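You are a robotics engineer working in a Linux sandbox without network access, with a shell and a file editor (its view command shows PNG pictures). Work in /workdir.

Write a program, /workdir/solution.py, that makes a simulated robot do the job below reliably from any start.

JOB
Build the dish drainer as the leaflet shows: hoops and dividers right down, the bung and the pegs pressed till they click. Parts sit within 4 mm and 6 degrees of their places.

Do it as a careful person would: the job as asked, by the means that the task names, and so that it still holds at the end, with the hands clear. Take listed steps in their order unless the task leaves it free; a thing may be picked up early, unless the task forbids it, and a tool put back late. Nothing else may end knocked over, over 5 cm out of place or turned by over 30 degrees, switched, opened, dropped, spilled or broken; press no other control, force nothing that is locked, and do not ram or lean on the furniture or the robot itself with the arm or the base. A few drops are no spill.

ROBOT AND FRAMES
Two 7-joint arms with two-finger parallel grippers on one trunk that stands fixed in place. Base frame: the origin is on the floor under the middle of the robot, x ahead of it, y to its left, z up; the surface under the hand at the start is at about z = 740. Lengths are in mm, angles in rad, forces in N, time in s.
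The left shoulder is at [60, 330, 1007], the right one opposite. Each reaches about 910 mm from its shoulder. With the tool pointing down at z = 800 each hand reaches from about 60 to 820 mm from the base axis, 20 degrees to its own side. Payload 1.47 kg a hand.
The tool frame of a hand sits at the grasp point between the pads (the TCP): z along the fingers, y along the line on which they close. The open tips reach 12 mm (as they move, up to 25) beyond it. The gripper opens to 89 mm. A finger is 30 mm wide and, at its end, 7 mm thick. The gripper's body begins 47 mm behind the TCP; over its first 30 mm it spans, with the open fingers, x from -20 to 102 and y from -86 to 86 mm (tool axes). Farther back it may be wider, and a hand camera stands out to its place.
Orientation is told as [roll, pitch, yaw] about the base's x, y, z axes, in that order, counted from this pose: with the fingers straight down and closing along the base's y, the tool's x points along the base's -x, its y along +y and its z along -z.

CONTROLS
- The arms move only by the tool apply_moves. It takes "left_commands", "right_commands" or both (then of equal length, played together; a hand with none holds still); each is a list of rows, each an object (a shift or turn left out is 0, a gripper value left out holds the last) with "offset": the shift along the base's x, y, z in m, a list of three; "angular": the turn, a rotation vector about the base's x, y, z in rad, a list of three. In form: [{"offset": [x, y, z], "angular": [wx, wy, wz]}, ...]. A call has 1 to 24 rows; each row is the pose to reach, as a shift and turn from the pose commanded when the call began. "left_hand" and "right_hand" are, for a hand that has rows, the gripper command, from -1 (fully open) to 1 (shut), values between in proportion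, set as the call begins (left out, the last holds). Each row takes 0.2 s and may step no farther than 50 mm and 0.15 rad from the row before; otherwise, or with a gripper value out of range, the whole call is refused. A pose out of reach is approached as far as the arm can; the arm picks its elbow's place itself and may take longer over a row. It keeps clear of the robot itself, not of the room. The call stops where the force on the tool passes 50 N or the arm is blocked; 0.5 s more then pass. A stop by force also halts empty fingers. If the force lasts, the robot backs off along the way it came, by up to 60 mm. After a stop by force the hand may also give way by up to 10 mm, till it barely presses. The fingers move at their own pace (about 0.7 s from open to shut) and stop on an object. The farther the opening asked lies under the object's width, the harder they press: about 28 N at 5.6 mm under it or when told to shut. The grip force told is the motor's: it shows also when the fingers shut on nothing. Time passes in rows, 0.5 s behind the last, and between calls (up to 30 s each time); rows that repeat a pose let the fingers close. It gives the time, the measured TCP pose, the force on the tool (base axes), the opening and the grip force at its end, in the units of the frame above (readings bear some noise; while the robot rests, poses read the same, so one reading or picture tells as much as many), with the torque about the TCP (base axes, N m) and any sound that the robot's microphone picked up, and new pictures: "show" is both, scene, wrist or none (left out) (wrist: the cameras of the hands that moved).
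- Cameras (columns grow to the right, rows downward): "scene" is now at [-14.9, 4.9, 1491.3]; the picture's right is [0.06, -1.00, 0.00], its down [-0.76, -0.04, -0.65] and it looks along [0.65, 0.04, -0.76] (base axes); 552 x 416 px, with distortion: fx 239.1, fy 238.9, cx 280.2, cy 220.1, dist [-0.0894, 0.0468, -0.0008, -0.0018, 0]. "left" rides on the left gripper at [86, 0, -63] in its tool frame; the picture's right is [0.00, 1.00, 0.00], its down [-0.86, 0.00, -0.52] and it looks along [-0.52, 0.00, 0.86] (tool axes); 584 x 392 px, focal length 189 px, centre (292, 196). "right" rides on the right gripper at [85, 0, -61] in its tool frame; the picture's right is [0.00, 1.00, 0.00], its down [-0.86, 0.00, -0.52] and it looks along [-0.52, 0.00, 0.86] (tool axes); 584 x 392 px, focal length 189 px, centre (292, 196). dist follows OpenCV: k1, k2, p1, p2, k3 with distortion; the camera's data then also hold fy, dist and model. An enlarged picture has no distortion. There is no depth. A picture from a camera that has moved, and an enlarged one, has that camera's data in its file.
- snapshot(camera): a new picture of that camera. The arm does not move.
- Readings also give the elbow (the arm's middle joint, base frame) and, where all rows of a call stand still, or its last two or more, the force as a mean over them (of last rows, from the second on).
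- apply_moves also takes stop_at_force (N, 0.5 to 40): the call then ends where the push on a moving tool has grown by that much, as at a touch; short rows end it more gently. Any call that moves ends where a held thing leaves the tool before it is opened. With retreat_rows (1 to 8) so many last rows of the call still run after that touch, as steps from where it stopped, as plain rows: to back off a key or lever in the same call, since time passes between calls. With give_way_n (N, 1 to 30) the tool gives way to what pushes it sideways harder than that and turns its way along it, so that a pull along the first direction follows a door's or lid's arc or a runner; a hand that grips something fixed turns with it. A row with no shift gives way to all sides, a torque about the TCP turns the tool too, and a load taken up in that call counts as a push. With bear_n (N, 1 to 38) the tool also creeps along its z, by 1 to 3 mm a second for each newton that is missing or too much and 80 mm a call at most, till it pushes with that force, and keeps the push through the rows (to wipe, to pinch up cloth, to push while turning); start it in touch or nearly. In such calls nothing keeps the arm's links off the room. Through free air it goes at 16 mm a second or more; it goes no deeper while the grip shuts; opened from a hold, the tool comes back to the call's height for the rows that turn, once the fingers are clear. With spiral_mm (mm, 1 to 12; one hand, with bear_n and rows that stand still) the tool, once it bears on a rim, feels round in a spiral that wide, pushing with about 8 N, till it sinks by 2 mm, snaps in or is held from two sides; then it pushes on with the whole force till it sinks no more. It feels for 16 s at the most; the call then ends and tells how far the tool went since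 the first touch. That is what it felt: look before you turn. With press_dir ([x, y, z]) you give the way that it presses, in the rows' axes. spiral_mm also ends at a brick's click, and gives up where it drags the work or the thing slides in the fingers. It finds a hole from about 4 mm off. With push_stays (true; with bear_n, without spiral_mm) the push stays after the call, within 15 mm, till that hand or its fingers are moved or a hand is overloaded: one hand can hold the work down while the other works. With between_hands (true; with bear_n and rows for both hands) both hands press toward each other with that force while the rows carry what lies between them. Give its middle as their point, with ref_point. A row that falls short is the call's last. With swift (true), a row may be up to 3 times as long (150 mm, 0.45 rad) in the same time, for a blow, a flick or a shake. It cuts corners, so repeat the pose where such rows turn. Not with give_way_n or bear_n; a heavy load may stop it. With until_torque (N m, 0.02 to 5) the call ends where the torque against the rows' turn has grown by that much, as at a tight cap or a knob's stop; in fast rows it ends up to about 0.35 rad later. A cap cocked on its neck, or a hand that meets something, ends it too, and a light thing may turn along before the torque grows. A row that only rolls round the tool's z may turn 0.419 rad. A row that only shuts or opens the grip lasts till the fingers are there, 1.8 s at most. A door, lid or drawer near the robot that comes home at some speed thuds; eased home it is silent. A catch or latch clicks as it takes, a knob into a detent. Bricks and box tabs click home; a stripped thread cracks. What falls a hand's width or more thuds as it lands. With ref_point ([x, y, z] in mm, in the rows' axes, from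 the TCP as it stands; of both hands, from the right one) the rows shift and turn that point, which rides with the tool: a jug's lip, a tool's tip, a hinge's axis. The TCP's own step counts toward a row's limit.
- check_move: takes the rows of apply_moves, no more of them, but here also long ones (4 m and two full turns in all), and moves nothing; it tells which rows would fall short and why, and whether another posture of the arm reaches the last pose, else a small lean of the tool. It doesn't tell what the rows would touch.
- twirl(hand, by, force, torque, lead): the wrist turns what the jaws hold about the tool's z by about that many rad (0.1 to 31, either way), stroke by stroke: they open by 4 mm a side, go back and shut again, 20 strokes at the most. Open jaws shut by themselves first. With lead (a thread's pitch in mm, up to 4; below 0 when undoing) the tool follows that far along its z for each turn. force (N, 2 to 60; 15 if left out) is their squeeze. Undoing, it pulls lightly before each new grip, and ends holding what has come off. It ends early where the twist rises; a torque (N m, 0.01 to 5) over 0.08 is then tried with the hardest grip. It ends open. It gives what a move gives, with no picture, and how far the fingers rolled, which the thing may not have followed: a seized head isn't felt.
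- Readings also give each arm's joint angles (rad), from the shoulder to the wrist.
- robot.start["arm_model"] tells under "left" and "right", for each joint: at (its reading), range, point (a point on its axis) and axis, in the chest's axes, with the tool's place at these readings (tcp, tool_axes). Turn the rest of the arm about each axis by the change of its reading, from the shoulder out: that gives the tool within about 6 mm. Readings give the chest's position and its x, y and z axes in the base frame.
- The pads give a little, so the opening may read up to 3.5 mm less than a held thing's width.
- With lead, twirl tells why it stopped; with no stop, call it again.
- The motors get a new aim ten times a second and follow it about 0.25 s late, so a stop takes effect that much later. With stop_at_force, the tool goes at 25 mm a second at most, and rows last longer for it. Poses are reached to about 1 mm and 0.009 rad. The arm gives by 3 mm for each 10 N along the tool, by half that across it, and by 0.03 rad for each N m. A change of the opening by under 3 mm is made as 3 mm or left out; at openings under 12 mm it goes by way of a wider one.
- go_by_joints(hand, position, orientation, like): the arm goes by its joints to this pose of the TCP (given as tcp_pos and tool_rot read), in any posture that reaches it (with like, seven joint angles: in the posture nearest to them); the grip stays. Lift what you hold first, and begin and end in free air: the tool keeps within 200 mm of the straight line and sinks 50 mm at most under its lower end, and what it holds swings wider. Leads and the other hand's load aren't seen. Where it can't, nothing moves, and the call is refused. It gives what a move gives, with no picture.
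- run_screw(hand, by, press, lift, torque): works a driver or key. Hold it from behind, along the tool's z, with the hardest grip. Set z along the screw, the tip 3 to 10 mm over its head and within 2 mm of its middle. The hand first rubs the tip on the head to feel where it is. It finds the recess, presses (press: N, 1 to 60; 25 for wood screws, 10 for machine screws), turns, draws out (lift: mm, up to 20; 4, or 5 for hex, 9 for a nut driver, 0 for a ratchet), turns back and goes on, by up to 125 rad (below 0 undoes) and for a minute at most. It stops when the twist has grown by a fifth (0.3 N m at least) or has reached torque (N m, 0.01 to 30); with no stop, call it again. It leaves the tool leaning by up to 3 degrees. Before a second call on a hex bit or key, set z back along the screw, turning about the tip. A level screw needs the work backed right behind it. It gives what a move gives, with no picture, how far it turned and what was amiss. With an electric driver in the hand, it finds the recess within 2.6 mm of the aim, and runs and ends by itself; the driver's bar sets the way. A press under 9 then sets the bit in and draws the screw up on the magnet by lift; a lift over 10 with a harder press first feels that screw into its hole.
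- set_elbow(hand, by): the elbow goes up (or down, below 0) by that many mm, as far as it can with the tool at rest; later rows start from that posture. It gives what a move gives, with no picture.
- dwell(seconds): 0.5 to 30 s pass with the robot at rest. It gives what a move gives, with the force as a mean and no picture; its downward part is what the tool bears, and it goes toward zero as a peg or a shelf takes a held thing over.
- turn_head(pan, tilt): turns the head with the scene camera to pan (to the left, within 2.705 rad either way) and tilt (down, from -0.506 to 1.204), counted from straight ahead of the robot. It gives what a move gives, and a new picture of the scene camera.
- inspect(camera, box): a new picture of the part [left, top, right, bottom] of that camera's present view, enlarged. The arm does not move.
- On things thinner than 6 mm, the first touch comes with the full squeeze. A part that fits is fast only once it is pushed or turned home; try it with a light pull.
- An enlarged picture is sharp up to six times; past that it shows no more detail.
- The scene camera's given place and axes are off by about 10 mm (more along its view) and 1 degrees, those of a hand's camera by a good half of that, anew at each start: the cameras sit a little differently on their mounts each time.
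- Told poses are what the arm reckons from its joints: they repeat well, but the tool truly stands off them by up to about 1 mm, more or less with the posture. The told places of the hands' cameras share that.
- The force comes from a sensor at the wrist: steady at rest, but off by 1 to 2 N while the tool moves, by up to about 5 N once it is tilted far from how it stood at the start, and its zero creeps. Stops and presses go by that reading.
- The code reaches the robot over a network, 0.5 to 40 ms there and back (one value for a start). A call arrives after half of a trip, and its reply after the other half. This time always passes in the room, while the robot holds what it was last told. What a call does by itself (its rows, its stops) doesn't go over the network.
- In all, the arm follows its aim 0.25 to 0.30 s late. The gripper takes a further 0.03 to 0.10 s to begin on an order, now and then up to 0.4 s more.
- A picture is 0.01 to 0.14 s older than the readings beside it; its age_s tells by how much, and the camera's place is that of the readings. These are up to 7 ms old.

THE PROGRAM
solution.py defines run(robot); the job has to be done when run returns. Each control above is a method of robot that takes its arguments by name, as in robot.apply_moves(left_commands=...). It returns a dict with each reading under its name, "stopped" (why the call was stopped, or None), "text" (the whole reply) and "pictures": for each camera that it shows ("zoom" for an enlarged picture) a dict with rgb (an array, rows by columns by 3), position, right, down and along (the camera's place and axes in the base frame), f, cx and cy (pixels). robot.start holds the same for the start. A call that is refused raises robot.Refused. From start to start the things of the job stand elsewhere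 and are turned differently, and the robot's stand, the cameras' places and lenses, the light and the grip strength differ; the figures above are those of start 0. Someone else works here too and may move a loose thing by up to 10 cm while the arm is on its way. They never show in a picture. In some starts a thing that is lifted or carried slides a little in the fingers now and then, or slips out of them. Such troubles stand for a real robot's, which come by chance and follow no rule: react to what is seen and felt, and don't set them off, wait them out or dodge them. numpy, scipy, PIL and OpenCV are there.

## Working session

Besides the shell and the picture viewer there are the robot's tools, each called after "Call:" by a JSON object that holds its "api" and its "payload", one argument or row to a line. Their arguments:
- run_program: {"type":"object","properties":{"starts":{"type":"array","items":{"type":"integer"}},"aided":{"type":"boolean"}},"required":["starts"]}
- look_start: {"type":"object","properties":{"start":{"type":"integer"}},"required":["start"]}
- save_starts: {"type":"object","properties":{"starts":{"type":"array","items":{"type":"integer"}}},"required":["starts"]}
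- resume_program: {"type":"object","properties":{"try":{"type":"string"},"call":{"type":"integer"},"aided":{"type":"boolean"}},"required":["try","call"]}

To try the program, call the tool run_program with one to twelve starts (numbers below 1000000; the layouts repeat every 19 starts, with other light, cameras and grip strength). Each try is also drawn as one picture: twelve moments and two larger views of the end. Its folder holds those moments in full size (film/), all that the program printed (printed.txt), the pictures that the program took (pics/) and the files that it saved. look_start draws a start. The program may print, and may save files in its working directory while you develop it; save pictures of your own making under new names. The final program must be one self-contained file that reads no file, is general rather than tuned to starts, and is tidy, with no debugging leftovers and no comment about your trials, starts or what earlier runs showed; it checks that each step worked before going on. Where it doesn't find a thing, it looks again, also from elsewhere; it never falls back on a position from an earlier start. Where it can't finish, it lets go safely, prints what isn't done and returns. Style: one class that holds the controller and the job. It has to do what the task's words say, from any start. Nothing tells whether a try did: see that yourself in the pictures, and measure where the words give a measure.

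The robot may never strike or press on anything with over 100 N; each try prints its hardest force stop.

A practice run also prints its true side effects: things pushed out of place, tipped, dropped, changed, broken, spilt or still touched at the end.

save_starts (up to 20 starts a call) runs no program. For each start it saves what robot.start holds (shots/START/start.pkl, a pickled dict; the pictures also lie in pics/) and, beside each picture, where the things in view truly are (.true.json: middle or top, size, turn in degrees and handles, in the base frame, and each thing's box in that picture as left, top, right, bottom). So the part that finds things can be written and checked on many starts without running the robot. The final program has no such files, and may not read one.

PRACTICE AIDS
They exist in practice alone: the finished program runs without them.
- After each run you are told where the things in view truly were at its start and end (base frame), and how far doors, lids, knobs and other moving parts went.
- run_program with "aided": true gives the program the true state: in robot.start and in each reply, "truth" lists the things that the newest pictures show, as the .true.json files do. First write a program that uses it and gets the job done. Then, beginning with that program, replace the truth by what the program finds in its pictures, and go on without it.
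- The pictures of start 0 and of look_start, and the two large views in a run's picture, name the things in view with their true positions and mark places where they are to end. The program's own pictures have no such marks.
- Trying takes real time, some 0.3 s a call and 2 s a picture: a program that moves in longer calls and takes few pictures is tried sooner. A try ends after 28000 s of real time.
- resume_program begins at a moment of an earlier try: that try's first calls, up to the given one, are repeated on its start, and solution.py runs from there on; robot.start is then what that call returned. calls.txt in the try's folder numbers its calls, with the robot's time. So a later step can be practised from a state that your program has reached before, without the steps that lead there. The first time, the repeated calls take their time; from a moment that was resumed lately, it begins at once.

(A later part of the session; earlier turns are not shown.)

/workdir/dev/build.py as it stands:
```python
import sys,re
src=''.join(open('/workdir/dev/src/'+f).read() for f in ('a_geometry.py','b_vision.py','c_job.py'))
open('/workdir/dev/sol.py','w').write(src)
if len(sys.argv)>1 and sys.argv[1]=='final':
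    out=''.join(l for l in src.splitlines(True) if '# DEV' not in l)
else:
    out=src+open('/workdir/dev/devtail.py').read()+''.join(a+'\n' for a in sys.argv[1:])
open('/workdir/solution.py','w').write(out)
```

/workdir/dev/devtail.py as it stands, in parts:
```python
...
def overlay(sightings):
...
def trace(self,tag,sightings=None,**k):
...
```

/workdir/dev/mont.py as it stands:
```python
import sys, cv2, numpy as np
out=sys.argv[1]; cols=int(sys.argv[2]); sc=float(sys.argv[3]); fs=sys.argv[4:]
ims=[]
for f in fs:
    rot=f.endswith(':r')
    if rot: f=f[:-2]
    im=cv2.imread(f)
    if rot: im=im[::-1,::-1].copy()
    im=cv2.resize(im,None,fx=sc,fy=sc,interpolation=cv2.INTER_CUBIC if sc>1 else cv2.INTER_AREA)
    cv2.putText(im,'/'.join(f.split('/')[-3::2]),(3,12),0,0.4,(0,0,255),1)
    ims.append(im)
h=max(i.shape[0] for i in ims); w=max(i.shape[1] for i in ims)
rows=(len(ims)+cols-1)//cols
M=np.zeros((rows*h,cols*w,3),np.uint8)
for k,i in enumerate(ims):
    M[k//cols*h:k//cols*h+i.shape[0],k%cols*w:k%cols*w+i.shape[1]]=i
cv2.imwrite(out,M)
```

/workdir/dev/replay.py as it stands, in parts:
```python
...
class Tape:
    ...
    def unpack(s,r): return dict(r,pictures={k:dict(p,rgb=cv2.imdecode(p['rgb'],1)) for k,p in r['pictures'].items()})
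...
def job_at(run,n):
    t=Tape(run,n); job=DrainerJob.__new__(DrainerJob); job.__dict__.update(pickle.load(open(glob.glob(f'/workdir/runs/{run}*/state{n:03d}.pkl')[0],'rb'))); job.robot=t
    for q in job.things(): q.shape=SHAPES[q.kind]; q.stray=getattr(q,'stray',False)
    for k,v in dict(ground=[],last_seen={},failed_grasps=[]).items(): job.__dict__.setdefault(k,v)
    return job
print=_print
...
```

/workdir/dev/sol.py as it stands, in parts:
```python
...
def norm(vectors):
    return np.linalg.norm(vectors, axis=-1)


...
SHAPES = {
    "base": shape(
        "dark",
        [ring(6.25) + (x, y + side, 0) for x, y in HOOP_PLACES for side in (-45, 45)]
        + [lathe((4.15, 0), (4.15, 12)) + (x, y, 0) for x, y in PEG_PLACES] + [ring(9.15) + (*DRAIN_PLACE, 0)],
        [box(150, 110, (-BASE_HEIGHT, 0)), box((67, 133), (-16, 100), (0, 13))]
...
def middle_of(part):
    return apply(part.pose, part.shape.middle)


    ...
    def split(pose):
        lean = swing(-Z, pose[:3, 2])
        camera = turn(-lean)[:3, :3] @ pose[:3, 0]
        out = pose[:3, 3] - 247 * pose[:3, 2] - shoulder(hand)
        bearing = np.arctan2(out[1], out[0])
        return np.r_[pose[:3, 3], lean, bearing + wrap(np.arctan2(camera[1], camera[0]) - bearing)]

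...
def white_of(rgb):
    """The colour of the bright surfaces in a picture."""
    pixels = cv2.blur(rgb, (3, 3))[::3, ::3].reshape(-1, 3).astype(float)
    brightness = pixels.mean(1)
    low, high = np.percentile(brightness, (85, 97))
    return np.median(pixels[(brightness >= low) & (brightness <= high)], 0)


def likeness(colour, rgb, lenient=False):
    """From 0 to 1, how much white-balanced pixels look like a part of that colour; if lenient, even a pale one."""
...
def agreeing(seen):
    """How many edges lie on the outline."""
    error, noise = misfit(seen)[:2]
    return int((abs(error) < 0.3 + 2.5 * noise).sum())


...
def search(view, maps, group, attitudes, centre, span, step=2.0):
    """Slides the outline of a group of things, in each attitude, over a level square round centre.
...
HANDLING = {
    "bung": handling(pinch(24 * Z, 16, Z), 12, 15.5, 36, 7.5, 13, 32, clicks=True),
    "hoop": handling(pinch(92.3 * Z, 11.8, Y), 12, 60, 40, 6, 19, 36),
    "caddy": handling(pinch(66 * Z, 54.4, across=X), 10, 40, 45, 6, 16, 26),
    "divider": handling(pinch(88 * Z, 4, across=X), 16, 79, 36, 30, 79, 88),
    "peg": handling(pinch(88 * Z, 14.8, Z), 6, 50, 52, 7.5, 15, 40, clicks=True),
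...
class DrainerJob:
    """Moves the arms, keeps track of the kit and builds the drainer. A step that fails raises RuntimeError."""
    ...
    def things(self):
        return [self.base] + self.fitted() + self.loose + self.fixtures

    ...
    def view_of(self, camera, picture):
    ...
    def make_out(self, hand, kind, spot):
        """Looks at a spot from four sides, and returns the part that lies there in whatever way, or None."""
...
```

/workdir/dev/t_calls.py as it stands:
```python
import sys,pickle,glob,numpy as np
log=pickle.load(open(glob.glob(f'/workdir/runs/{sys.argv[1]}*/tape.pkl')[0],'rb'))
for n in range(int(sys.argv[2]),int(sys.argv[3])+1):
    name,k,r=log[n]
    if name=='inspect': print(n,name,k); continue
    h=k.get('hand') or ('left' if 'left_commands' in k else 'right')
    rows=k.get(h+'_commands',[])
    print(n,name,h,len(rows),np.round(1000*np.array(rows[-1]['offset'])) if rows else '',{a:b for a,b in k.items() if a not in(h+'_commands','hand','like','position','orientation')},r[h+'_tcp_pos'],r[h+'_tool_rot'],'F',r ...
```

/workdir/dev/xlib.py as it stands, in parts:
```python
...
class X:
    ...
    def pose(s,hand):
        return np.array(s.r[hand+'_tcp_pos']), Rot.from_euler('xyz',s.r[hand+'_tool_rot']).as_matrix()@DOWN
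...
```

View /tmp/m.png

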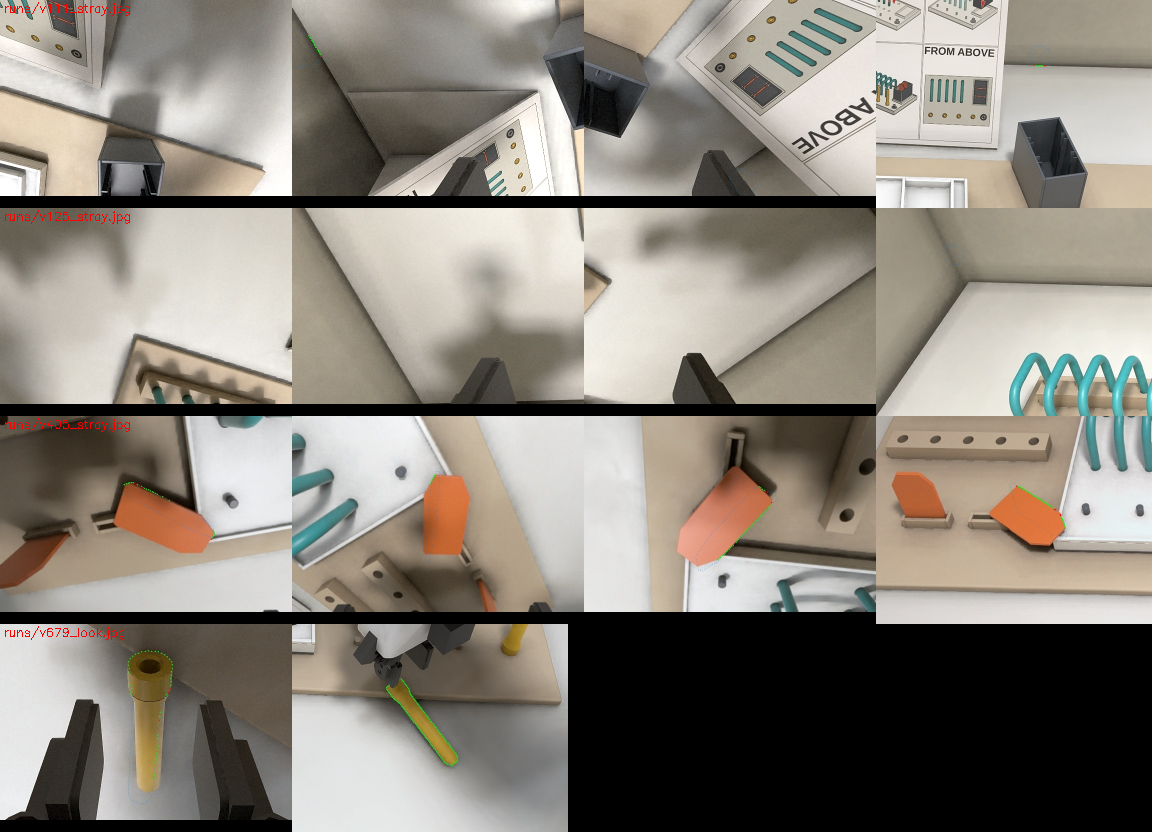

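```bash
cd /workdir && python3 dev/mont.py /tmp/m.png 1 1 runs/022_start48/v081_aim.jpg runs/022_start48/v193_aim.jpg runs/022_start48/v204_aim.jpg && echo ok; python3 dev/t_calls.py 022_start48 79 85;python3 dev/t_calls.py 022_start48 193 198; python3 dev/t_calls.py 022_start50 66 73; python3 dev/mont.py /tmp/m2.png 4 0.6 shots/{0,1,2,3,4,5,6,7,8,9,10,11,12,13,14,15}/pics/000_scene.png && echo ok
```

```text
ok
79 apply_moves right 5 [-28.  86. -10.] {} [351.1, -57.8, 895.8] [-1.419, -0.829, -2.941] F [0.3, -0.9, 0.2] gap 33.6  
80 inspect {'camera': 'right', 'box': [227, 153, 357, 240]}
81 inspect {'camera': 'scene', 'box': [242, 246, 334, 316]}
82 apply_moves right 1 [-6. 14.  1.] {} [345.9, -43.3, 897.4] [-1.367, -0.862, -3.009] F [0.5, -0.9, 0.4] gap 33.6  
83 apply_moves right 8 [-10.  33.  -5.] {'stop_at_force': 5.0} [335.8, -9.7, 892.6] [-1.367, -0.862, -3.011] F [0.3, -1.2, 0.2] gap 33.6  
84 apply_moves right 1 [0. 0. 0.] {'right_hand': 1.0} [338.0, -11.2, 894.1] [-1.379, -0.859, -3.002] F [2.1, -4.0, 4.3] gap 18.0  
85 apply_moves right 1 [0. 0. 0.] {'right_hand': 0.348314606741573} [338.9, -12.1, 894.3] [-1.375, -0.859, -3.002] F [0.2, -1.7, -0.8] gap 28.7  
193 inspect {'camera': 'scene', 'box': [242, 247, 334, 316]}
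194 apply_moves left 1 [ -4. -14.  -4.] {} [352.1, 68.3, 903.3] [1.203, -0.84, 3.021] F [-0.6, -1.5, 1.2] gap 33.9  
195 apply_moves left 8 [-14. -32.  -8.] {'stop_at_force': 5.0} [339.0, 38.1, 896.2] [1.206, -0.839, 3.027] F [-0.3, 2.0, 2.7] gap 33.9  
196 apply_moves left 1 [0. 0. 0.] {'left_hand': 1.0} [340.4, 38.4, 897.3] [1.21, -0.841, 3.03] F [1.9, 3.4, 4.3] gap 17.1  
197 apply_moves right 1 [0. 0. 0.] {'right_hand': 0.0337078651685393} [334.6, -2.3, 896.3] [1.071, -0.515, 0.747] F [0.4, -1.0, 0.6] gap 42.9  
198 apply_moves right 6 [  59. -113.   58.] {} [393.7, -115.8, 954.3] [1.071, -0.515, 0.746] F [0.4, -0.7, 0.4] gap 42.9  
66 apply_moves right 8 [  11.    6. -140.] {} [665.9, -13.4, 849.8] [0.002, 0.002, -1.202] F [-0.1, -0.1, 0.1] gap 42.8  
67 inspect {'camera': 'right', 'box': [232, 157, 351, 237]}
68 inspect {'camera': 'scene', 'box': [208, 191, 300, 260]}
69 apply_moves right 1 [  1.  -1. -11.] {} [666.9, -14.8, 838.7] [-0.005, 0.005, -1.18] F [0.1, -0.3, -0.1] gap 42.8  
70 apply_moves right 7 [ -1.   1. -33.] {'stop_at_force': 5.0} [666.3, -14.9, 810.4] [-0.005, 0.005, -1.189] F [0.0, -0.1, 1.0] gap 43.3 stopped in row 7 (right hand): the force on the tool changed 
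71 apply_moves right 4 [ 0. -0. 45.] {} [666.8, -14.7, 855.8] [-0.003, 0.005, -1.189] F [-0.1, -0.1, -0.1] gap 42.8  
72 apply_moves right 8 [-11.  -6. 134.] {} [656.0, -20.4, 989.7] [-0.002, 0.005, -1.188] F [-0.1, 0.0, 0.1] gap 42.8  
73 go_by_joints right 0  {} [219.5, -384.8, 1110.2] [-0.002, 0.0, -3.138] F [0.3, 0.1, 0.4] gap 42.8  
ok
```

View /tmp/m.png

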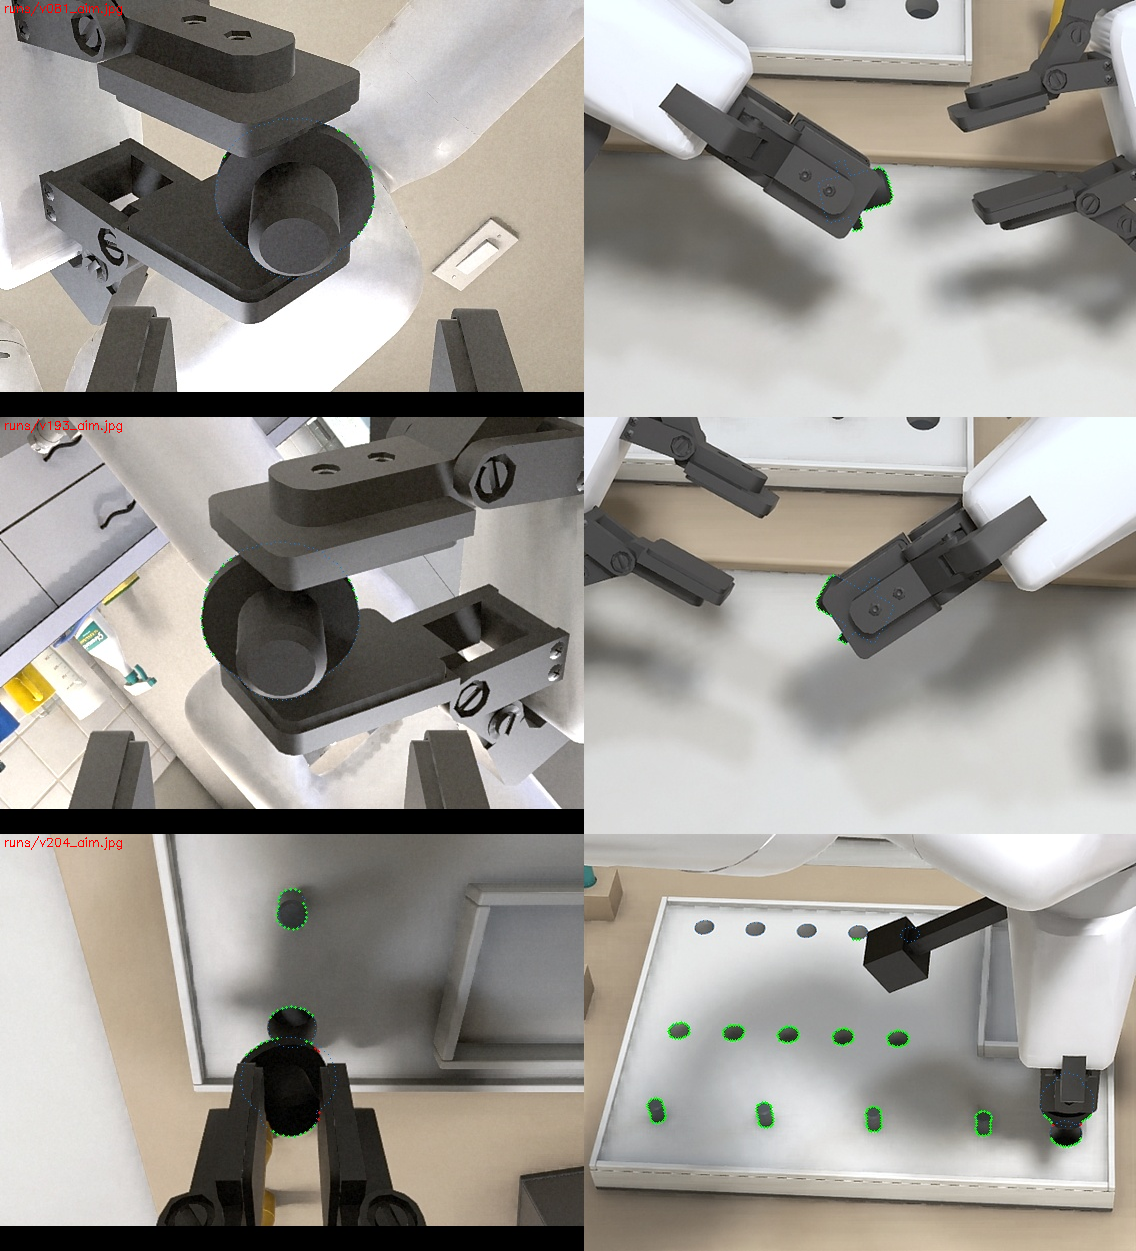

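View /tmp/m2.png

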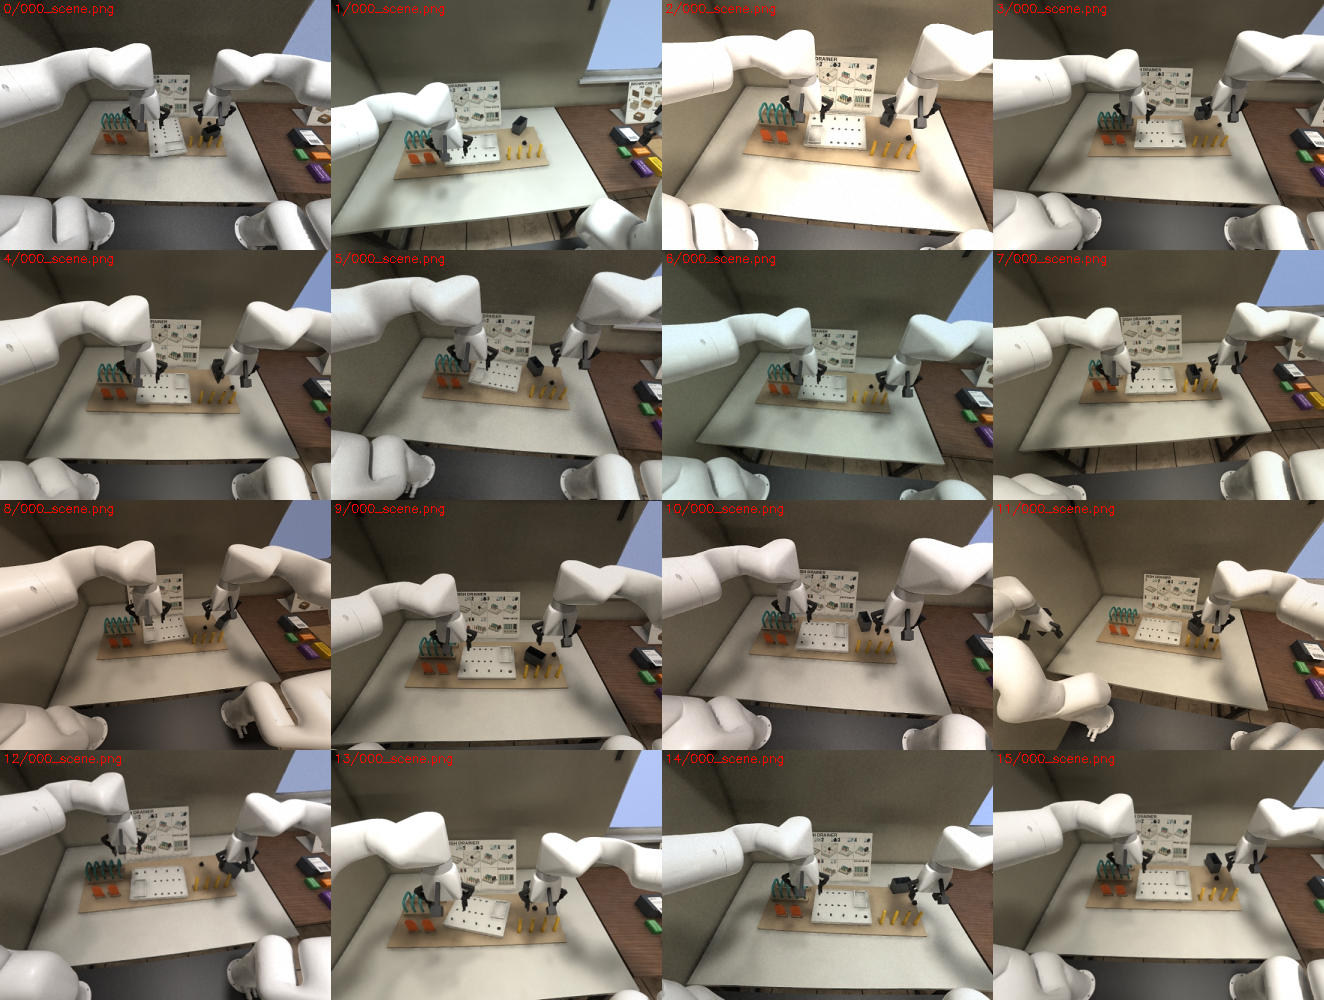

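```bash
cd /workdir && cat > dev/t_col.py <<'E'
exec(open('/workdir/dev/replay.py').read().split("if __name__")[0])
for d in sorted(glob.glob('/workdir/runs/02[0-2]_*'))+sorted(glob.glob('/workdir/runs/016_start4[45]'))+['/workdir/runs/015_start23']:
    log=pickle.load(open(d+'/tape.pkl','rb')); tints={}; acc={}
    for name,k,r in log:
        if name!='inspect': continue
        rgb=cv2.imdecode(r['pictures']['zoom']['rgb'],1); w=white_of(rgb); t=tints.setdefault(k['camera'],w/w.mean())
        im=cv2.blur((rgb/(t*w.mean())).astype('f4'),(3,3)); R,G,B=np.moveaxis(im,-1,0); r_,g_,b_=np.log(R+.02),np.log(G+.02),np.log(B+.02)
        part=cv2.dilate(((likeness('orange',im)>.5)|(likeness('yellow',im)>.5)).astype('u1'),np.ones((41,41)))>0
        m=~part&(im.mean(-1)>.15)&(R>=G)
        if m.sum()>1000: acc.setdefault(k['camera'][0] in 's' and 's' or 'h',[]).append([np.percentile(x[m],99) for x in (R-G,G-B,r_-g_,g_-b_)])
    print(os.path.basename(d),{c:(np.round(np.median(v,0),2).tolist(),np.round(np.percentile(v,95,axis=0),2).tolist()) for c,v in acc.items()})
for run,n,uv in (('022_start47',402,(305,250)),('022_start48',678,(295,300))):
    log=pickle.load(open(f'/workdir/runs/{run}/tape.pkl','rb')); print(log[n][:2]); cam=log[n][1]['camera']
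    f=[cv2.imdecode(r['pictures']['zoom']['rgb'],1) for name,k,r in log if name=='inspect' and k['camera']==cam][0]; t=white_of(f); t/=t.mean()
    rgb=cv2.imdecode(log[n][2]['pictures']['zoom']['rgb'],1); im=cv2.blur((rgb/(t*white_of(rgb).mean())).astype('f4'),(5,5)); np.set_printoptions(precision=2)
    for p in ((uv),(250,270),(280,200),(295,200)): c=im[p[1],p[0]]; print(p,c,-np.diff(c),-np.diff(np.log(c+.02)))
E
python3 dev/build.py; python3 dev/t_col.py
```

```text
020_start43 {'s': ([0.07999999821186066, 0.10999999940395355, 0.14000000059604645, 0.20999999344348907], [0.10999999940395355, 0.14000000059604645, 0.1899999976158142, 0.28999999165534973]), 'h': ([0.09000000357627869, 0.11999999731779099, 0.14000000059604645, 0.2199999988079071], [0.11999999731779099, 0.1599999964237213, 0.23999999463558197, 0.41999998688697815])}
020_start46 {'s': ([0.07999999821186066, 0.11999999731779099, 0.10999999940395355, 0.20999999344348907], [0.10999999940395355, 0.15000000596046448, 0.1899999976158142, 0.36000001430511475]), 'h': ([0.10000000149011612, 0.14000000059604645, 0.1599999964237213, 0.25], [0.14000000059604645, 0.18000000715255737, 0.25, 0.4399999976158142])}
021_start38 {'s': ([0.09000000357627869, 0.10999999940395355, 0.12999999523162842, 0.1899999976158142], [0.11999999731779099, 0.15000000596046448, 0.18000000715255737, 0.28999999165534973]), 'h': ([0.09000000357627869, 0.10999999940395355, 0.15000000596046448, 0.20999999344348907], [0.12999999523162842, 0.1599999964237213, 0.23999999463558197, 0.38999998569488525])}
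021_start39 {'s': ([0.10000000149011612, 0.11999999731779099, 0.1599999964237213, 0.23999999463558197], [0.11999999731779099, 0.14000000059604645, 0.28999999165534973, 0.3100000023841858]), 'h': ([0.10000000149011612, 0.11999999731779099, 0.1599999964237213, 0.23999999463558197], [0.14000000059604645, 0.1599999964237213, 0.25, 0.4099999964237213])}
021_start40 {'s': ([0.09000000357627869, 0.10999999940395355, 0.14000000059604645, 0.1899999976158142], [0.12999999523162842, 0.15000000596046448, 0.20000000298023224, 0.28999999165534973]), 'h': ([0.09000000357627869, 0.11999999731779099, 0.17000000178813934, 0.25], [0.11999999731779099, 0.1599999964237213, 0.23999999463558197, 0.4099999964237213])}
021_start41 {'s': ([0.07999999821186066, 0.10000000149011612, 0.12999999523162842, 0.20000000298023224], [0.10999999940395355, 0.12999999523162842, 0.25, 0.25999999046325684]), 'h': ([0.09000000357627869, 0.10999999940395355, 0.15000000596046448, 0.20999999344348907], [0.11999999731779099, 0.15000000596046448, 0.23999999463558197, 0.38999998569488525])}
022_start47 {'s': ([0.09000000357627869, 0.11999999731779099, 0.1599999964237213, 0.2199999988079071], [0.11999999731779099, 0.14000000059604645, 0.28999999165534973, 0.25]), 'h': ([0.10000000149011612, 0.12999999523162842, 0.17000000178813934, 0.25], [0.15000000596046448, 0.1599999964237213, 0.28999999165534973, 0.38999998569488525])}
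022_start48 {'s': ([0.09000000357627869, 0.11999999731779099, 0.1599999964237213, 0.23000000417232513], [0.12999999523162842, 0.14000000059604645, 0.3100000023841858, 0.30000001192092896]), 'h': ([0.10000000149011612, 0.11999999731779099, 0.15000000596046448, 0.20999999344348907], [0.14000000059604645, 0.1599999964237213, 0.27000001072883606, 0.4000000059604645])}
022_start49 {'s': ([0.10000000149011612, 0.11999999731779099, 0.1599999964237213, 0.23000000417232513], [0.11999999731779099, 0.15000000596046448, 0.3100000023841858, 0.2800000011920929]), 'h': ([0.09000000357627869, 0.11999999731779099, 0.17000000178813934, 0.25], [0.12999999523162842, 0.1599999964237213, 0.25, 0.4399999976158142])}
022_start50 {'s': ([0.09000000357627869, 0.10000000149011612, 0.14000000059604645, 0.20999999344348907], [0.11999999731779099, 0.12999999523162842, 0.30000001192092896, 0.3100000023841858]), 'h': ([0.10000000149011612, 0.12999999523162842, 0.1599999964237213, 0.2199999988079071], [0.14000000059604645, 0.1599999964237213, 0.25, 0.38999998569488525])}
016_start44 {'s': ([0.09000000357627869, 0.10999999940395355, 0.1599999964237213, 0.23000000417232513], [0.11999999731779099, 0.14000000059604645, 0.1899999976158142, 0.2800000011920929]), 'h': ([0.09000000357627869, 0.10999999940395355, 0.1599999964237213, 0.23999999463558197], [0.12999999523162842, 0.1599999964237213, 0.23999999463558197, 0.4099999964237213])}
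016_start45 {'s': ([0.09000000357627869, 0.11999999731779099, 0.1599999964237213, 0.2199999988079071], [0.11999999731779099, 0.14000000059604645, 0.27000001072883606, 0.3100000023841858]), 'h': ([0.10000000149011612, 0.11999999731779099, 0.18000000715255737, 0.25999999046325684], [0.14000000059604645, 0.1599999964237213, 0.25999999046325684, 0.4399999976158142])}
015_start23 {'s': ([0.09000000357627869, 0.11999999731779099, 0.15000000596046448, 0.23000000417232513], [0.12999999523162842, 0.1599999964237213, 0.20999999344348907, 0.33000001311302185]), 'h': ([0.09000000357627869, 0.11999999731779099, 0.15000000596046448, 0.23000000417232513], [0.14000000059604645, 0.17000000178813934, 0.2199999988079071, 0.41999998688697815])}
('inspect', {'camera': 'left', 'box': [176, 86, 413, 245]})
(305, 250) [0.5  0.27 0.18] [0.23 0.09] [0.58 0.35]
(250, 270) [1.   0.59 0.46] [0.41 0.13] [0.51 0.23]
(280, 200) [0.88 0.48 0.35] [0.41 0.13] [0.6 0.3]
(295, 200) [0.88 0.46 0.33] [0.41 0.14] [0.62 0.34]
('inspect', {'camera': 'right', 'box': [209, 178, 377, 290]})
(295, 300) [0.75 0.6  0.26] [0.16 0.33] [0.23 0.78]
(250, 270) [0.69 0.67 0.65] [0.02 0.02] [0.03 0.04]
(280, 200) [0.63 0.49 0.25] [0.14 0.24] [0.24 0.64]
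(295, 200) [0.56 0.43 0.2 ] [0.13 0.23] [0.26 0.71]
```

```bash
cd /workdir && cat > dev/t_strayset.py <<'E'
# collects the views of every make_out in aided tapes, with the truth
exec(open('/workdir/dev/replay.py').read().split("if __name__")[0])
import re
cases=[]
for d in sorted(glob.glob('/workdir/runs/0[2-9]*_*')):
    run=os.path.basename(d)
    if not os.path.exists(d+'/tape.pkl'): continue
    L=[l for l in open(d+'/trace.txt')]; st=None; seen=set(); j=None
    for l in L:
        w=l.split()
        if len(w)>2 and w[2]=='locate': st=int(w[0])
        if len(w)>3 and w[2]=='stray' and 'TRUE' in l:
            n=int(w[0]); kind=[k for k in HANDLING if k.startswith(w[3][2:])][0]
            f=lambda key:np.array(re.search(key+r' \[([^\]]*)\]',l).group(1).split(),float)
            spot=f('at')-f(' d'); true=f('TRUE')
            if norm((spot-true)[:2])>130 or (kind,tuple(true//5)) in seen: continue
            seen.add((kind,tuple(true//5)))
            j=job_at(run,st); t=j.robot
            ns=[m for m in range(n,0,-1) if t.log[m][0]=='inspect'][:4][::-1]; views=[]
            for m in ns:
                q=m
                while t.log[q][0]=='inspect': q-=1
                j.reading=t.unpack(t.log[q][2]); views.append(j.view_of(t.log[m][1]['camera'],t.unpack(t.log[m][2])['pictures']['zoom']))
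            for v in views: v.image=v.image.astype('f2')
            cases.append(Item(run=run,n=n,kind=kind,views=views,things=j.things(),true=true,tilt=float(l.split()[-1]),spot=spot,ground=j.ground))
pickle.dump(cases,open('/tmp/strayset.pkl','wb')); print(len(cases))
E
cat > dev/t_stray.py <<'E'
exec(open('/workdir/dev/replay.py').read().split("if __name__")[0])
cases=pickle.load(open('/tmp/strayset.pkl','rb'))
for k,c in enumerate(cases):
    if sys.argv[1:] and str(k) not in sys.argv[1:]: continue
    for v in c.views: v.image=v.image.astype('f4')
    for q in c.things: q.shape=SHAPES[q.kind]
    j=DrainerJob.__new__(DrainerJob); j.things=lambda:c.things; it=iter(c.views); j.look_from=lambda *a:next(it); j.look=lambda *a:next(it); j.park=lambda *a:None; j.board_level=lambda:752.; j.ground=c.ground
    R=[]; j.trace=lambda tag,S,**kw:R.append(S); t0=time.time()
    part=j.make_out('left',c.kind,c.spot); S=R[0]; p=S[0].part
    cv2.imwrite(f'/tmp/v/s{k}.jpg',overlay(S))
    print(k,c.run,c.n,c.kind,'OK ' if part else 'NONE',(middle_of(p)-c.true),'tilt %.0f/%.0f'%(np.degrees(np.arccos(p.pose[2,2])),c.tilt),' '.join(f'{agreeing(s)}/{s.shown}' for s in S),'%.0fs'%(time.time()-t0))
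E
python3 dev/t_strayset.py && python3 dev/t_stray.py
```

```text
21
0 022_start47 55 bung OK  [-0.1  0.4  0.2] tilt 0/0 51/54 51/51 53/53 56/58 1s
1 022_start47 235 hoop OK  [-0.3 -0.6 -0.6] tilt 0/0 145/160 186/187 119/154 184/184 2s
2 022_start47 285 caddy OK  [0.2 0.6 0.3] tilt 0/0 180/232 193/272 234/265 257/266 2s
3 022_start47 405 divider NONE [ 1.2  2.  -5. ] tilt 65/84 70/122 14/96 19/113 2/84 2s
4 022_start47 955 peg OK  [0.1 0.3 0.9] tilt 92/92 121/126 113/120 119/122 120/126 1s
5 022_start47 1059 peg OK  [ 0.  -0.5  0.5] tilt 1/1 35/61 78/79 71/98 56/62 1s
6 022_start48 63 bung OK  [-0.7 -0.6 -0.5] tilt 117/117 55/62 60/61 55/55 53/53 1s
7 022_start48 176 bung OK  [-0.4 -0.  -0.4] tilt 117/117 59/60 65/65 51/54 61/62 1s
8 022_start48 284 hoop OK  [-0.6  0.4 -1.5] tilt 0/0 139/167 184/188 166/231 221/222 2s
9 022_start48 499 divider OK  [-0.   0.4 -0.2] tilt 103/102 136/141 128/134 138/141 116/121 2s
10 022_start48 600 peg OK  [-0.1 -0.4 -0.4] tilt 73/73 119/119 129/129 114/117 122/122 1s
11 022_start48 674 peg OK  [-0.6  0.  -1.3] tilt 99/99 115/115 129/129 126/126 137/137 1s
12 022_start49 63 bung OK  [ 0.5 -0.1 -0.5] tilt 1/0 50/50 53/53 53/53 43/47 1s
13 022_start49 170 hoop OK  [ 0.5 -0.5 -1.7] tilt 0/0 151/165 141/142 179/221 209/209 2s
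14 022_start50 63 bung OK  [ 0.3  0.  -0.5] tilt 117/117 54/61 0/0 58/58 57/57 1s
15 022_start50 234 hoop OK  [ 0.1  0.4 -0.1] tilt 90/90 269/273 159/176 277/281 228/233 2s
16 022_start50 346 caddy OK  [-0.2 -0.6  0.3] tilt 90/90 268/269 196/209 174/217 228/228 2s
17 022_start50 377 caddy OK  [-0.7 -0.2  0.3] tilt 90/90 219/222 175/189 135/188 172/193 2s
18 022_start50 467 divider OK  [ 0.6 -0.1 -0.1] tilt 77/77 92/95 89/91 85/87 107/111 1s
19 022_start50 535 peg OK  [ 0.2 -0.2  0.2] tilt 0/0 50/62 75/76 77/78 95/95 1s
20 022_start50 625 peg OK  [ 0.1 -0.3 -0.3] tilt 0/0 51/63 75/75 79/79 100/100 1s
```

```bash
cd /workdir/dev && wc -l src/* && cat src/a_geometry.py
```

```text
  275 src/a_geometry.py
  334 src/b_vision.py
 1114 src/c_job.py
 1723 total
"""Builds the dish drainer in the leaflet's order: bung, hoops, caddy, dividers, pegs.

Parts are found by fitting their outlines to the pictures. Poses are 4 x 4 matrices in mm. A part's frame
sits in the middle of its foot, z up and x across its flat side; the base's frame sits on its deck.
"""
from itertools import product
from types import SimpleNamespace as Item

import cv2
import numpy as np
from scipy.spatial.transform import Rotation

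X, Y, Z = np.eye(3)
SIDE = {"left": 1, "right": -1}
OTHER = {"left": "right", "right": "left"}
TABLE_LEVEL = 740.0
DOWN = np.diag([-1.0, 1.0, -1.0, 1.0])


# ---------------------------------------------------------------- poses

def shift(*offset):
    pose = np.eye(4)
    pose[:3, 3] = np.hstack(offset)
    return pose


def turn(vector):
    pose = np.eye(4)
    pose[:3, :3] = cv2.Rodrigues(np.asarray(vector, float))[0]
    return pose


def turn_between(start, end):
    return Rotation.from_matrix(end[:3, :3] @ start[:3, :3].T).as_rotvec()


def apply(pose, points):
    return points @ pose[:3, :3].T + pose[:3, 3]


def inverse(pose):
    return np.linalg.inv(pose)


def norm(vectors):
    return np.linalg.norm(vectors, axis=-1)


def unit(vectors):
    return vectors / (norm(vectors)[..., None] + 1e-9)


def dot(a, b):
    return (a * b).sum(-1)


def wrap(angle):
    return (angle + np.pi) % (2 * np.pi) - np.pi


def ramp(value, low, high):
    return np.clip((value - low) / (high - low), 0, 1)


def swing(start, end):
    """The shortest turn, as a vector, that takes one direction to another."""
    axis = np.cross(start, end)
    return unit(axis) * np.arctan2(norm(axis), start @ end)


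def frame_of(y_axis, z_axis):
    pose = np.eye(4)
    pose[:3, :3] = np.c_[np.cross(y_axis, z_axis), y_axis, z_axis]
    return pose


def slant(pose):
    """How far a tool leans from pointing straight down."""
    return np.arccos(np.clip(-pose[2, 2], -1, 1))


def tool_pose(position, heading, tilt=0.0):
    """Fingers down and leaning toward the heading by tilt; the camera is on the heading's side."""
    return shift(position) @ turn(Z * (heading + np.pi)) @ DOWN @ turn(Y * tilt)


def among(item, items):
    return any(item is other for other in items)


def without(items, *left_out):
    return [item for item in items if not among(item, left_out)]


# ---------------------------------------------------------------- shapes

def ring(radius, height=0.0):
    angles = np.linspace(0, 2 * np.pi, 24, endpoint=False)
    return np.c_[radius * np.cos(angles), radius * np.sin(angles), np.full(24, height)]


def lathe(*profile):
    return np.concatenate([ring(radius, height) for radius, height in profile])


def box(x, y, z):
    """Low and high corner; a single number is a half width."""
    return np.array([span if np.ndim(span) else (-span, span) for span in (x, y, z)], float).T


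def corners(bounds):
    return np.array(list(product(*bounds.T)))


def skin(boxes, step=7.0):
    """Points on the faces of boxes."""
    points = []
    for low, high in boxes:
        axes = [np.linspace(a, b, int((b - a) / step) + 2) for a, b in zip(low, high)]
        grid = np.stack(np.meshgrid(*axes), -1).reshape(-1, 3)
        points.append(grid[((grid == low) | (grid == high)).any(1)])
    return np.concatenate(points)


def hoop_solids():
    bend = [apply(shift(0, 20, 67.3) @ turn(X * angle), ring(5.9) + 25 * Y) for angle in np.linspace(0, np.pi / 2, 5)]
    half = [lathe((3.5, 0), (5.9, 4)) + 45 * Y] + bend
    rings = half + [points * (1, -1, 1) for points in half[::-1]]
    return [np.r_[a, b] for a, b in zip(rings, rings[1:])]


def shape(colour, solids, boxes, marks=(), **more):
    """Convex solids give the outline, marks are dark openings, boxes stand in for the bulk."""
    bulk = np.array(boxes)
    middle = (bulk[:, 0].min(0) + bulk[:, 1].max(0)) / 2
    return Item(colour=colour, solids=solids, marks=list(marks), boxes=bulk, skin=skin(bulk), middle=middle, **more)


HOOP_PLACES = [(-118 + 34 * k, 42) for k in range(5)]
PEG_PLACES = [(-118 + 64 * k, -70) for k in range(4)]
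DRAIN_PLACE = (122, -70)
BASE_HEIGHT = 22.0
BOARD_HEIGHT = 12.0

SHAPES = {
    "base": shape(
        "dark",
        [ring(6.25) + (x, y + side, 0) for x, y in HOOP_PLACES for side in (-45, 45)]
        + [lathe((4.15, 0), (4.15, 12)) + (x, y, 0) for x, y in PEG_PLACES] + [ring(9.15) + (*DRAIN_PLACE, 0)],
        [box(150, 110, (-BASE_HEIGHT, 0)), box((67, 133), (-16, 100), (0, 13))]
        + [box(x, 110, (0, 7)) for x in ((-150, -146), (146, 150))]
        + [box(150, y, (0, 7)) for y in ((-110, -106), (106, 110))]),
    "bung": shape(
        "dark", [lathe((8, 0), (9, 1.5), (9, 10)), lathe((15, 10), (15, 14)), lathe((8, 14), (8, 28), (6, 30))],
        [box(14, 14, (0, 14)), box(8, 8, (14, 30))], round=True, height=30),
    "hoop": shape(
        "teal", hoop_solids(),
        [box(6, (-51, -39), (0, 78)), box(6, (39, 51), (0, 78)), box(6, 46, (78, 98))], round=False, height=98),
    "caddy": shape(
        "dark", [corners(box(27.2, 52.1, (0, 80)))], [box(27.2, 52.1, (0, 80))],
        marks=[corners(box(24.7, 49.6, (80, 80)))], round=False, height=80),
    "divider": shape(
        "orange", [np.r_[corners(box(2, 23.5, (0, 76))), corners(box(2, 13, (76, 96)))]],
        [box(2, 23.5, (0, 84)), box(2, 18, (84, 96))], round=False, height=96),
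    "peg": shape(
        "yellow", [lathe((9.7, 0), (9.7, 11.3), (7.4, 20.8)), lathe((7.4, 20.8), (7.4, 97.5), (4, 103))],
        [box(9.5, 9.5, (0, 18)), box(7.4, 7.4, (18, 103))], round=True, height=103),
    "rack": shape(None, [], [box(22, (-58, -32), (0, 24)), box(22, (32, 58), (0, 24))]),
    "holder": shape(None, [], [box(7, 29, (0, 16))]),
    "leaflet": shape(None, [], [box((0, 4), 230, (0, 290))]),
    "board": shape(None, [], [box(165, 420, (0, BOARD_HEIGHT))]),
    "table": shape(None, [], [box((-400, 370), 600, (-10, 0))]),
}


def thing(kind, pose, stray=False):
    """A stray part is one that has left the place where the kit had it."""
    return Item(kind=kind, shape=SHAPES[kind], pose=pose, stray=stray)


def middle_of(part):
    return apply(part.pose, part.shape.middle)


def foot_level(part):
    return apply(part.pose, np.concatenate(part.shape.solids))[:, 2].min()


def bulk_of(things):
    return np.concatenate([apply(each.pose, each.shape.skin) for each in things])


# ---------------------------------------------------------------- arm and gripper

def shoulder(hand):
    return np.array([60.0, 330.0 * SIDE[hand], 1007.0])


def joint_angles(hand, poses):
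    """Elbow-up joint angles for tool poses, and by how much (rad) each stays within comfortable limits."""
    poses = np.reshape(poses, (-1, 4, 4))
    tool_x, tool_z = poses[:, :3, 0], poses[:, :3, 2]
    flange = poses[:, :3, 3] - 247 * tool_z - shoulder(hand)
    upper, fore = np.hypot(52.5, 293), np.hypot(77.5, 342.5)
    crank = -unit(flange - dot(flange, tool_z)[:, None] * tool_z)
    for _ in range(20):
        wrist = flange + 76 * crank
        out = unit(wrist * (1, 1, 0))
        bend = np.arccos(np.clip((dot(wrist, wrist) - upper ** 2 - fore ** 2) / (2 * upper * fore), -1, 1))
        lean = np.arctan2(dot(wrist, out), wrist[:, 2]) - np.arctan2(fore * np.sin(bend), upper + fore * np.cos(bend))
        q2, q4 = lean - 0.1773, bend + 0.3998
        forearm = out * np.sin(q2 + q4)[:, None] + Z * np.cos(q2 + q4)[:, None]
        change = -unit(forearm - dot(forearm, tool_z)[:, None] * tool_z) - crank
        crank = unit(crank + 0.7 * change)
    across = np.cross(Z, out)
    q1 = np.arctan2(out[:, 1], out[:, 0])
    q5 = np.arctan2(dot(tool_z, across), dot(tool_z, np.cross(across, forearm)))
    q6 = np.arccos(np.clip(dot(forearm, tool_z), -1, 1))
    q7 = np.arctan2(-dot(tool_x, np.cross(tool_z, crank)), -dot(tool_x, crank))
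    side = -SIDE[hand]
    angles = np.c_[side * q1, q2, 0 * q1, q4, side * q5, q6, side * q7]
    ease = np.min([q4 - 0.72, 2.95 - q4, 2.0 - abs(q5), q6 - 0.25, 2.85 - abs(q7)], axis=0)
    return angles, np.where(norm(change) < 0.01, ease, -1.0)


def finger_reach(gap):
    """How far the fingertips stand out beyond the tool point."""
    return np.sqrt(55 ** 2 - (gap / 2 - 9) ** 2) - 30.5


def gripper_boxes(gap):
    """The four boxes of the fingers, then those of the linkage, the body and the camera."""
    tip, half = finger_reach(gap), gap / 2
    sided = [(15, (half, half + 6.5), (tip - 17, tip)), (15, (half, half + 11.5), (tip - 38, tip - 17)),
             (17, (half, half + 20), (tip - 50, tip - 38)), (18, (max(half - 15, 0), max(half + 38, 50)), (-62, tip - 50))]
    boxes = [box(x, sorted(side * np.array(y)), z) for x, y, z in sided for side in (-1, 1)]
    return np.array(boxes + [box(28, 52, (-75, -47)), box(40, 52, (-250, -75)), box((-62, -38), 22, (-150, -65)),
                             box((70, 110), 20, (-90, -47)), box((28, 90), 10, (-105, -75))])


def clearance(pose, boxes, points):
    """The least distance from boxes at a pose to any of the points."""
    local = apply(inverse(pose), points)
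    local = local[((local > boxes[:, 0].min(0) - 40) & (local < boxes[:, 1].max(0) + 40)).all(1)][:, None]
    outside = np.maximum(np.maximum(boxes[:, 0] - local, local - boxes[:, 1]), 0)
    return norm(outside).min(initial=40.0)


def room_among(things, points):
    return min(clearance(each.pose, each.shape.boxes, points) for each in things)


def lowest(pose, boxes):
    up = pose[2, :3]
    return pose[2, 3] + np.minimum(boxes[:, 0] * up, boxes[:, 1] * up).sum(1).min()


def glide(hand, start, end):
    """Poses one row apart on a straight line, eased at both ends, turning the way the wrist can."""
    def split(pose):
        lean = swing(-Z, pose[:3, 2])
        camera = turn(-lean)[:3, :3] @ pose[:3, 0]
        out = pose[:3, 3] - 247 * pose[:3, 2] - shoulder(hand)
        bearing = np.arctan2(out[1], out[0])
        return np.r_[pose[:3, 3], lean, bearing + wrap(np.arctan2(camera[1], camera[0]) - bearing)]

    a, b = split(start), split(end)
    change = b - a
    rows = int(max(norm(change[:3]) / 42, (norm(change[3:6]) + abs(change[6])) / 0.125)) + 1
    speed = np.convolve(np.ones(rows), np.ones(3 if rows > 1 else 1))
    states = a + np.outer(np.cumsum(speed) / speed.sum(), change)
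    return [shift(state[:3]) @ turn(state[3:6]) @ tool_pose(0 * Z, state[6]) for state in states]
```

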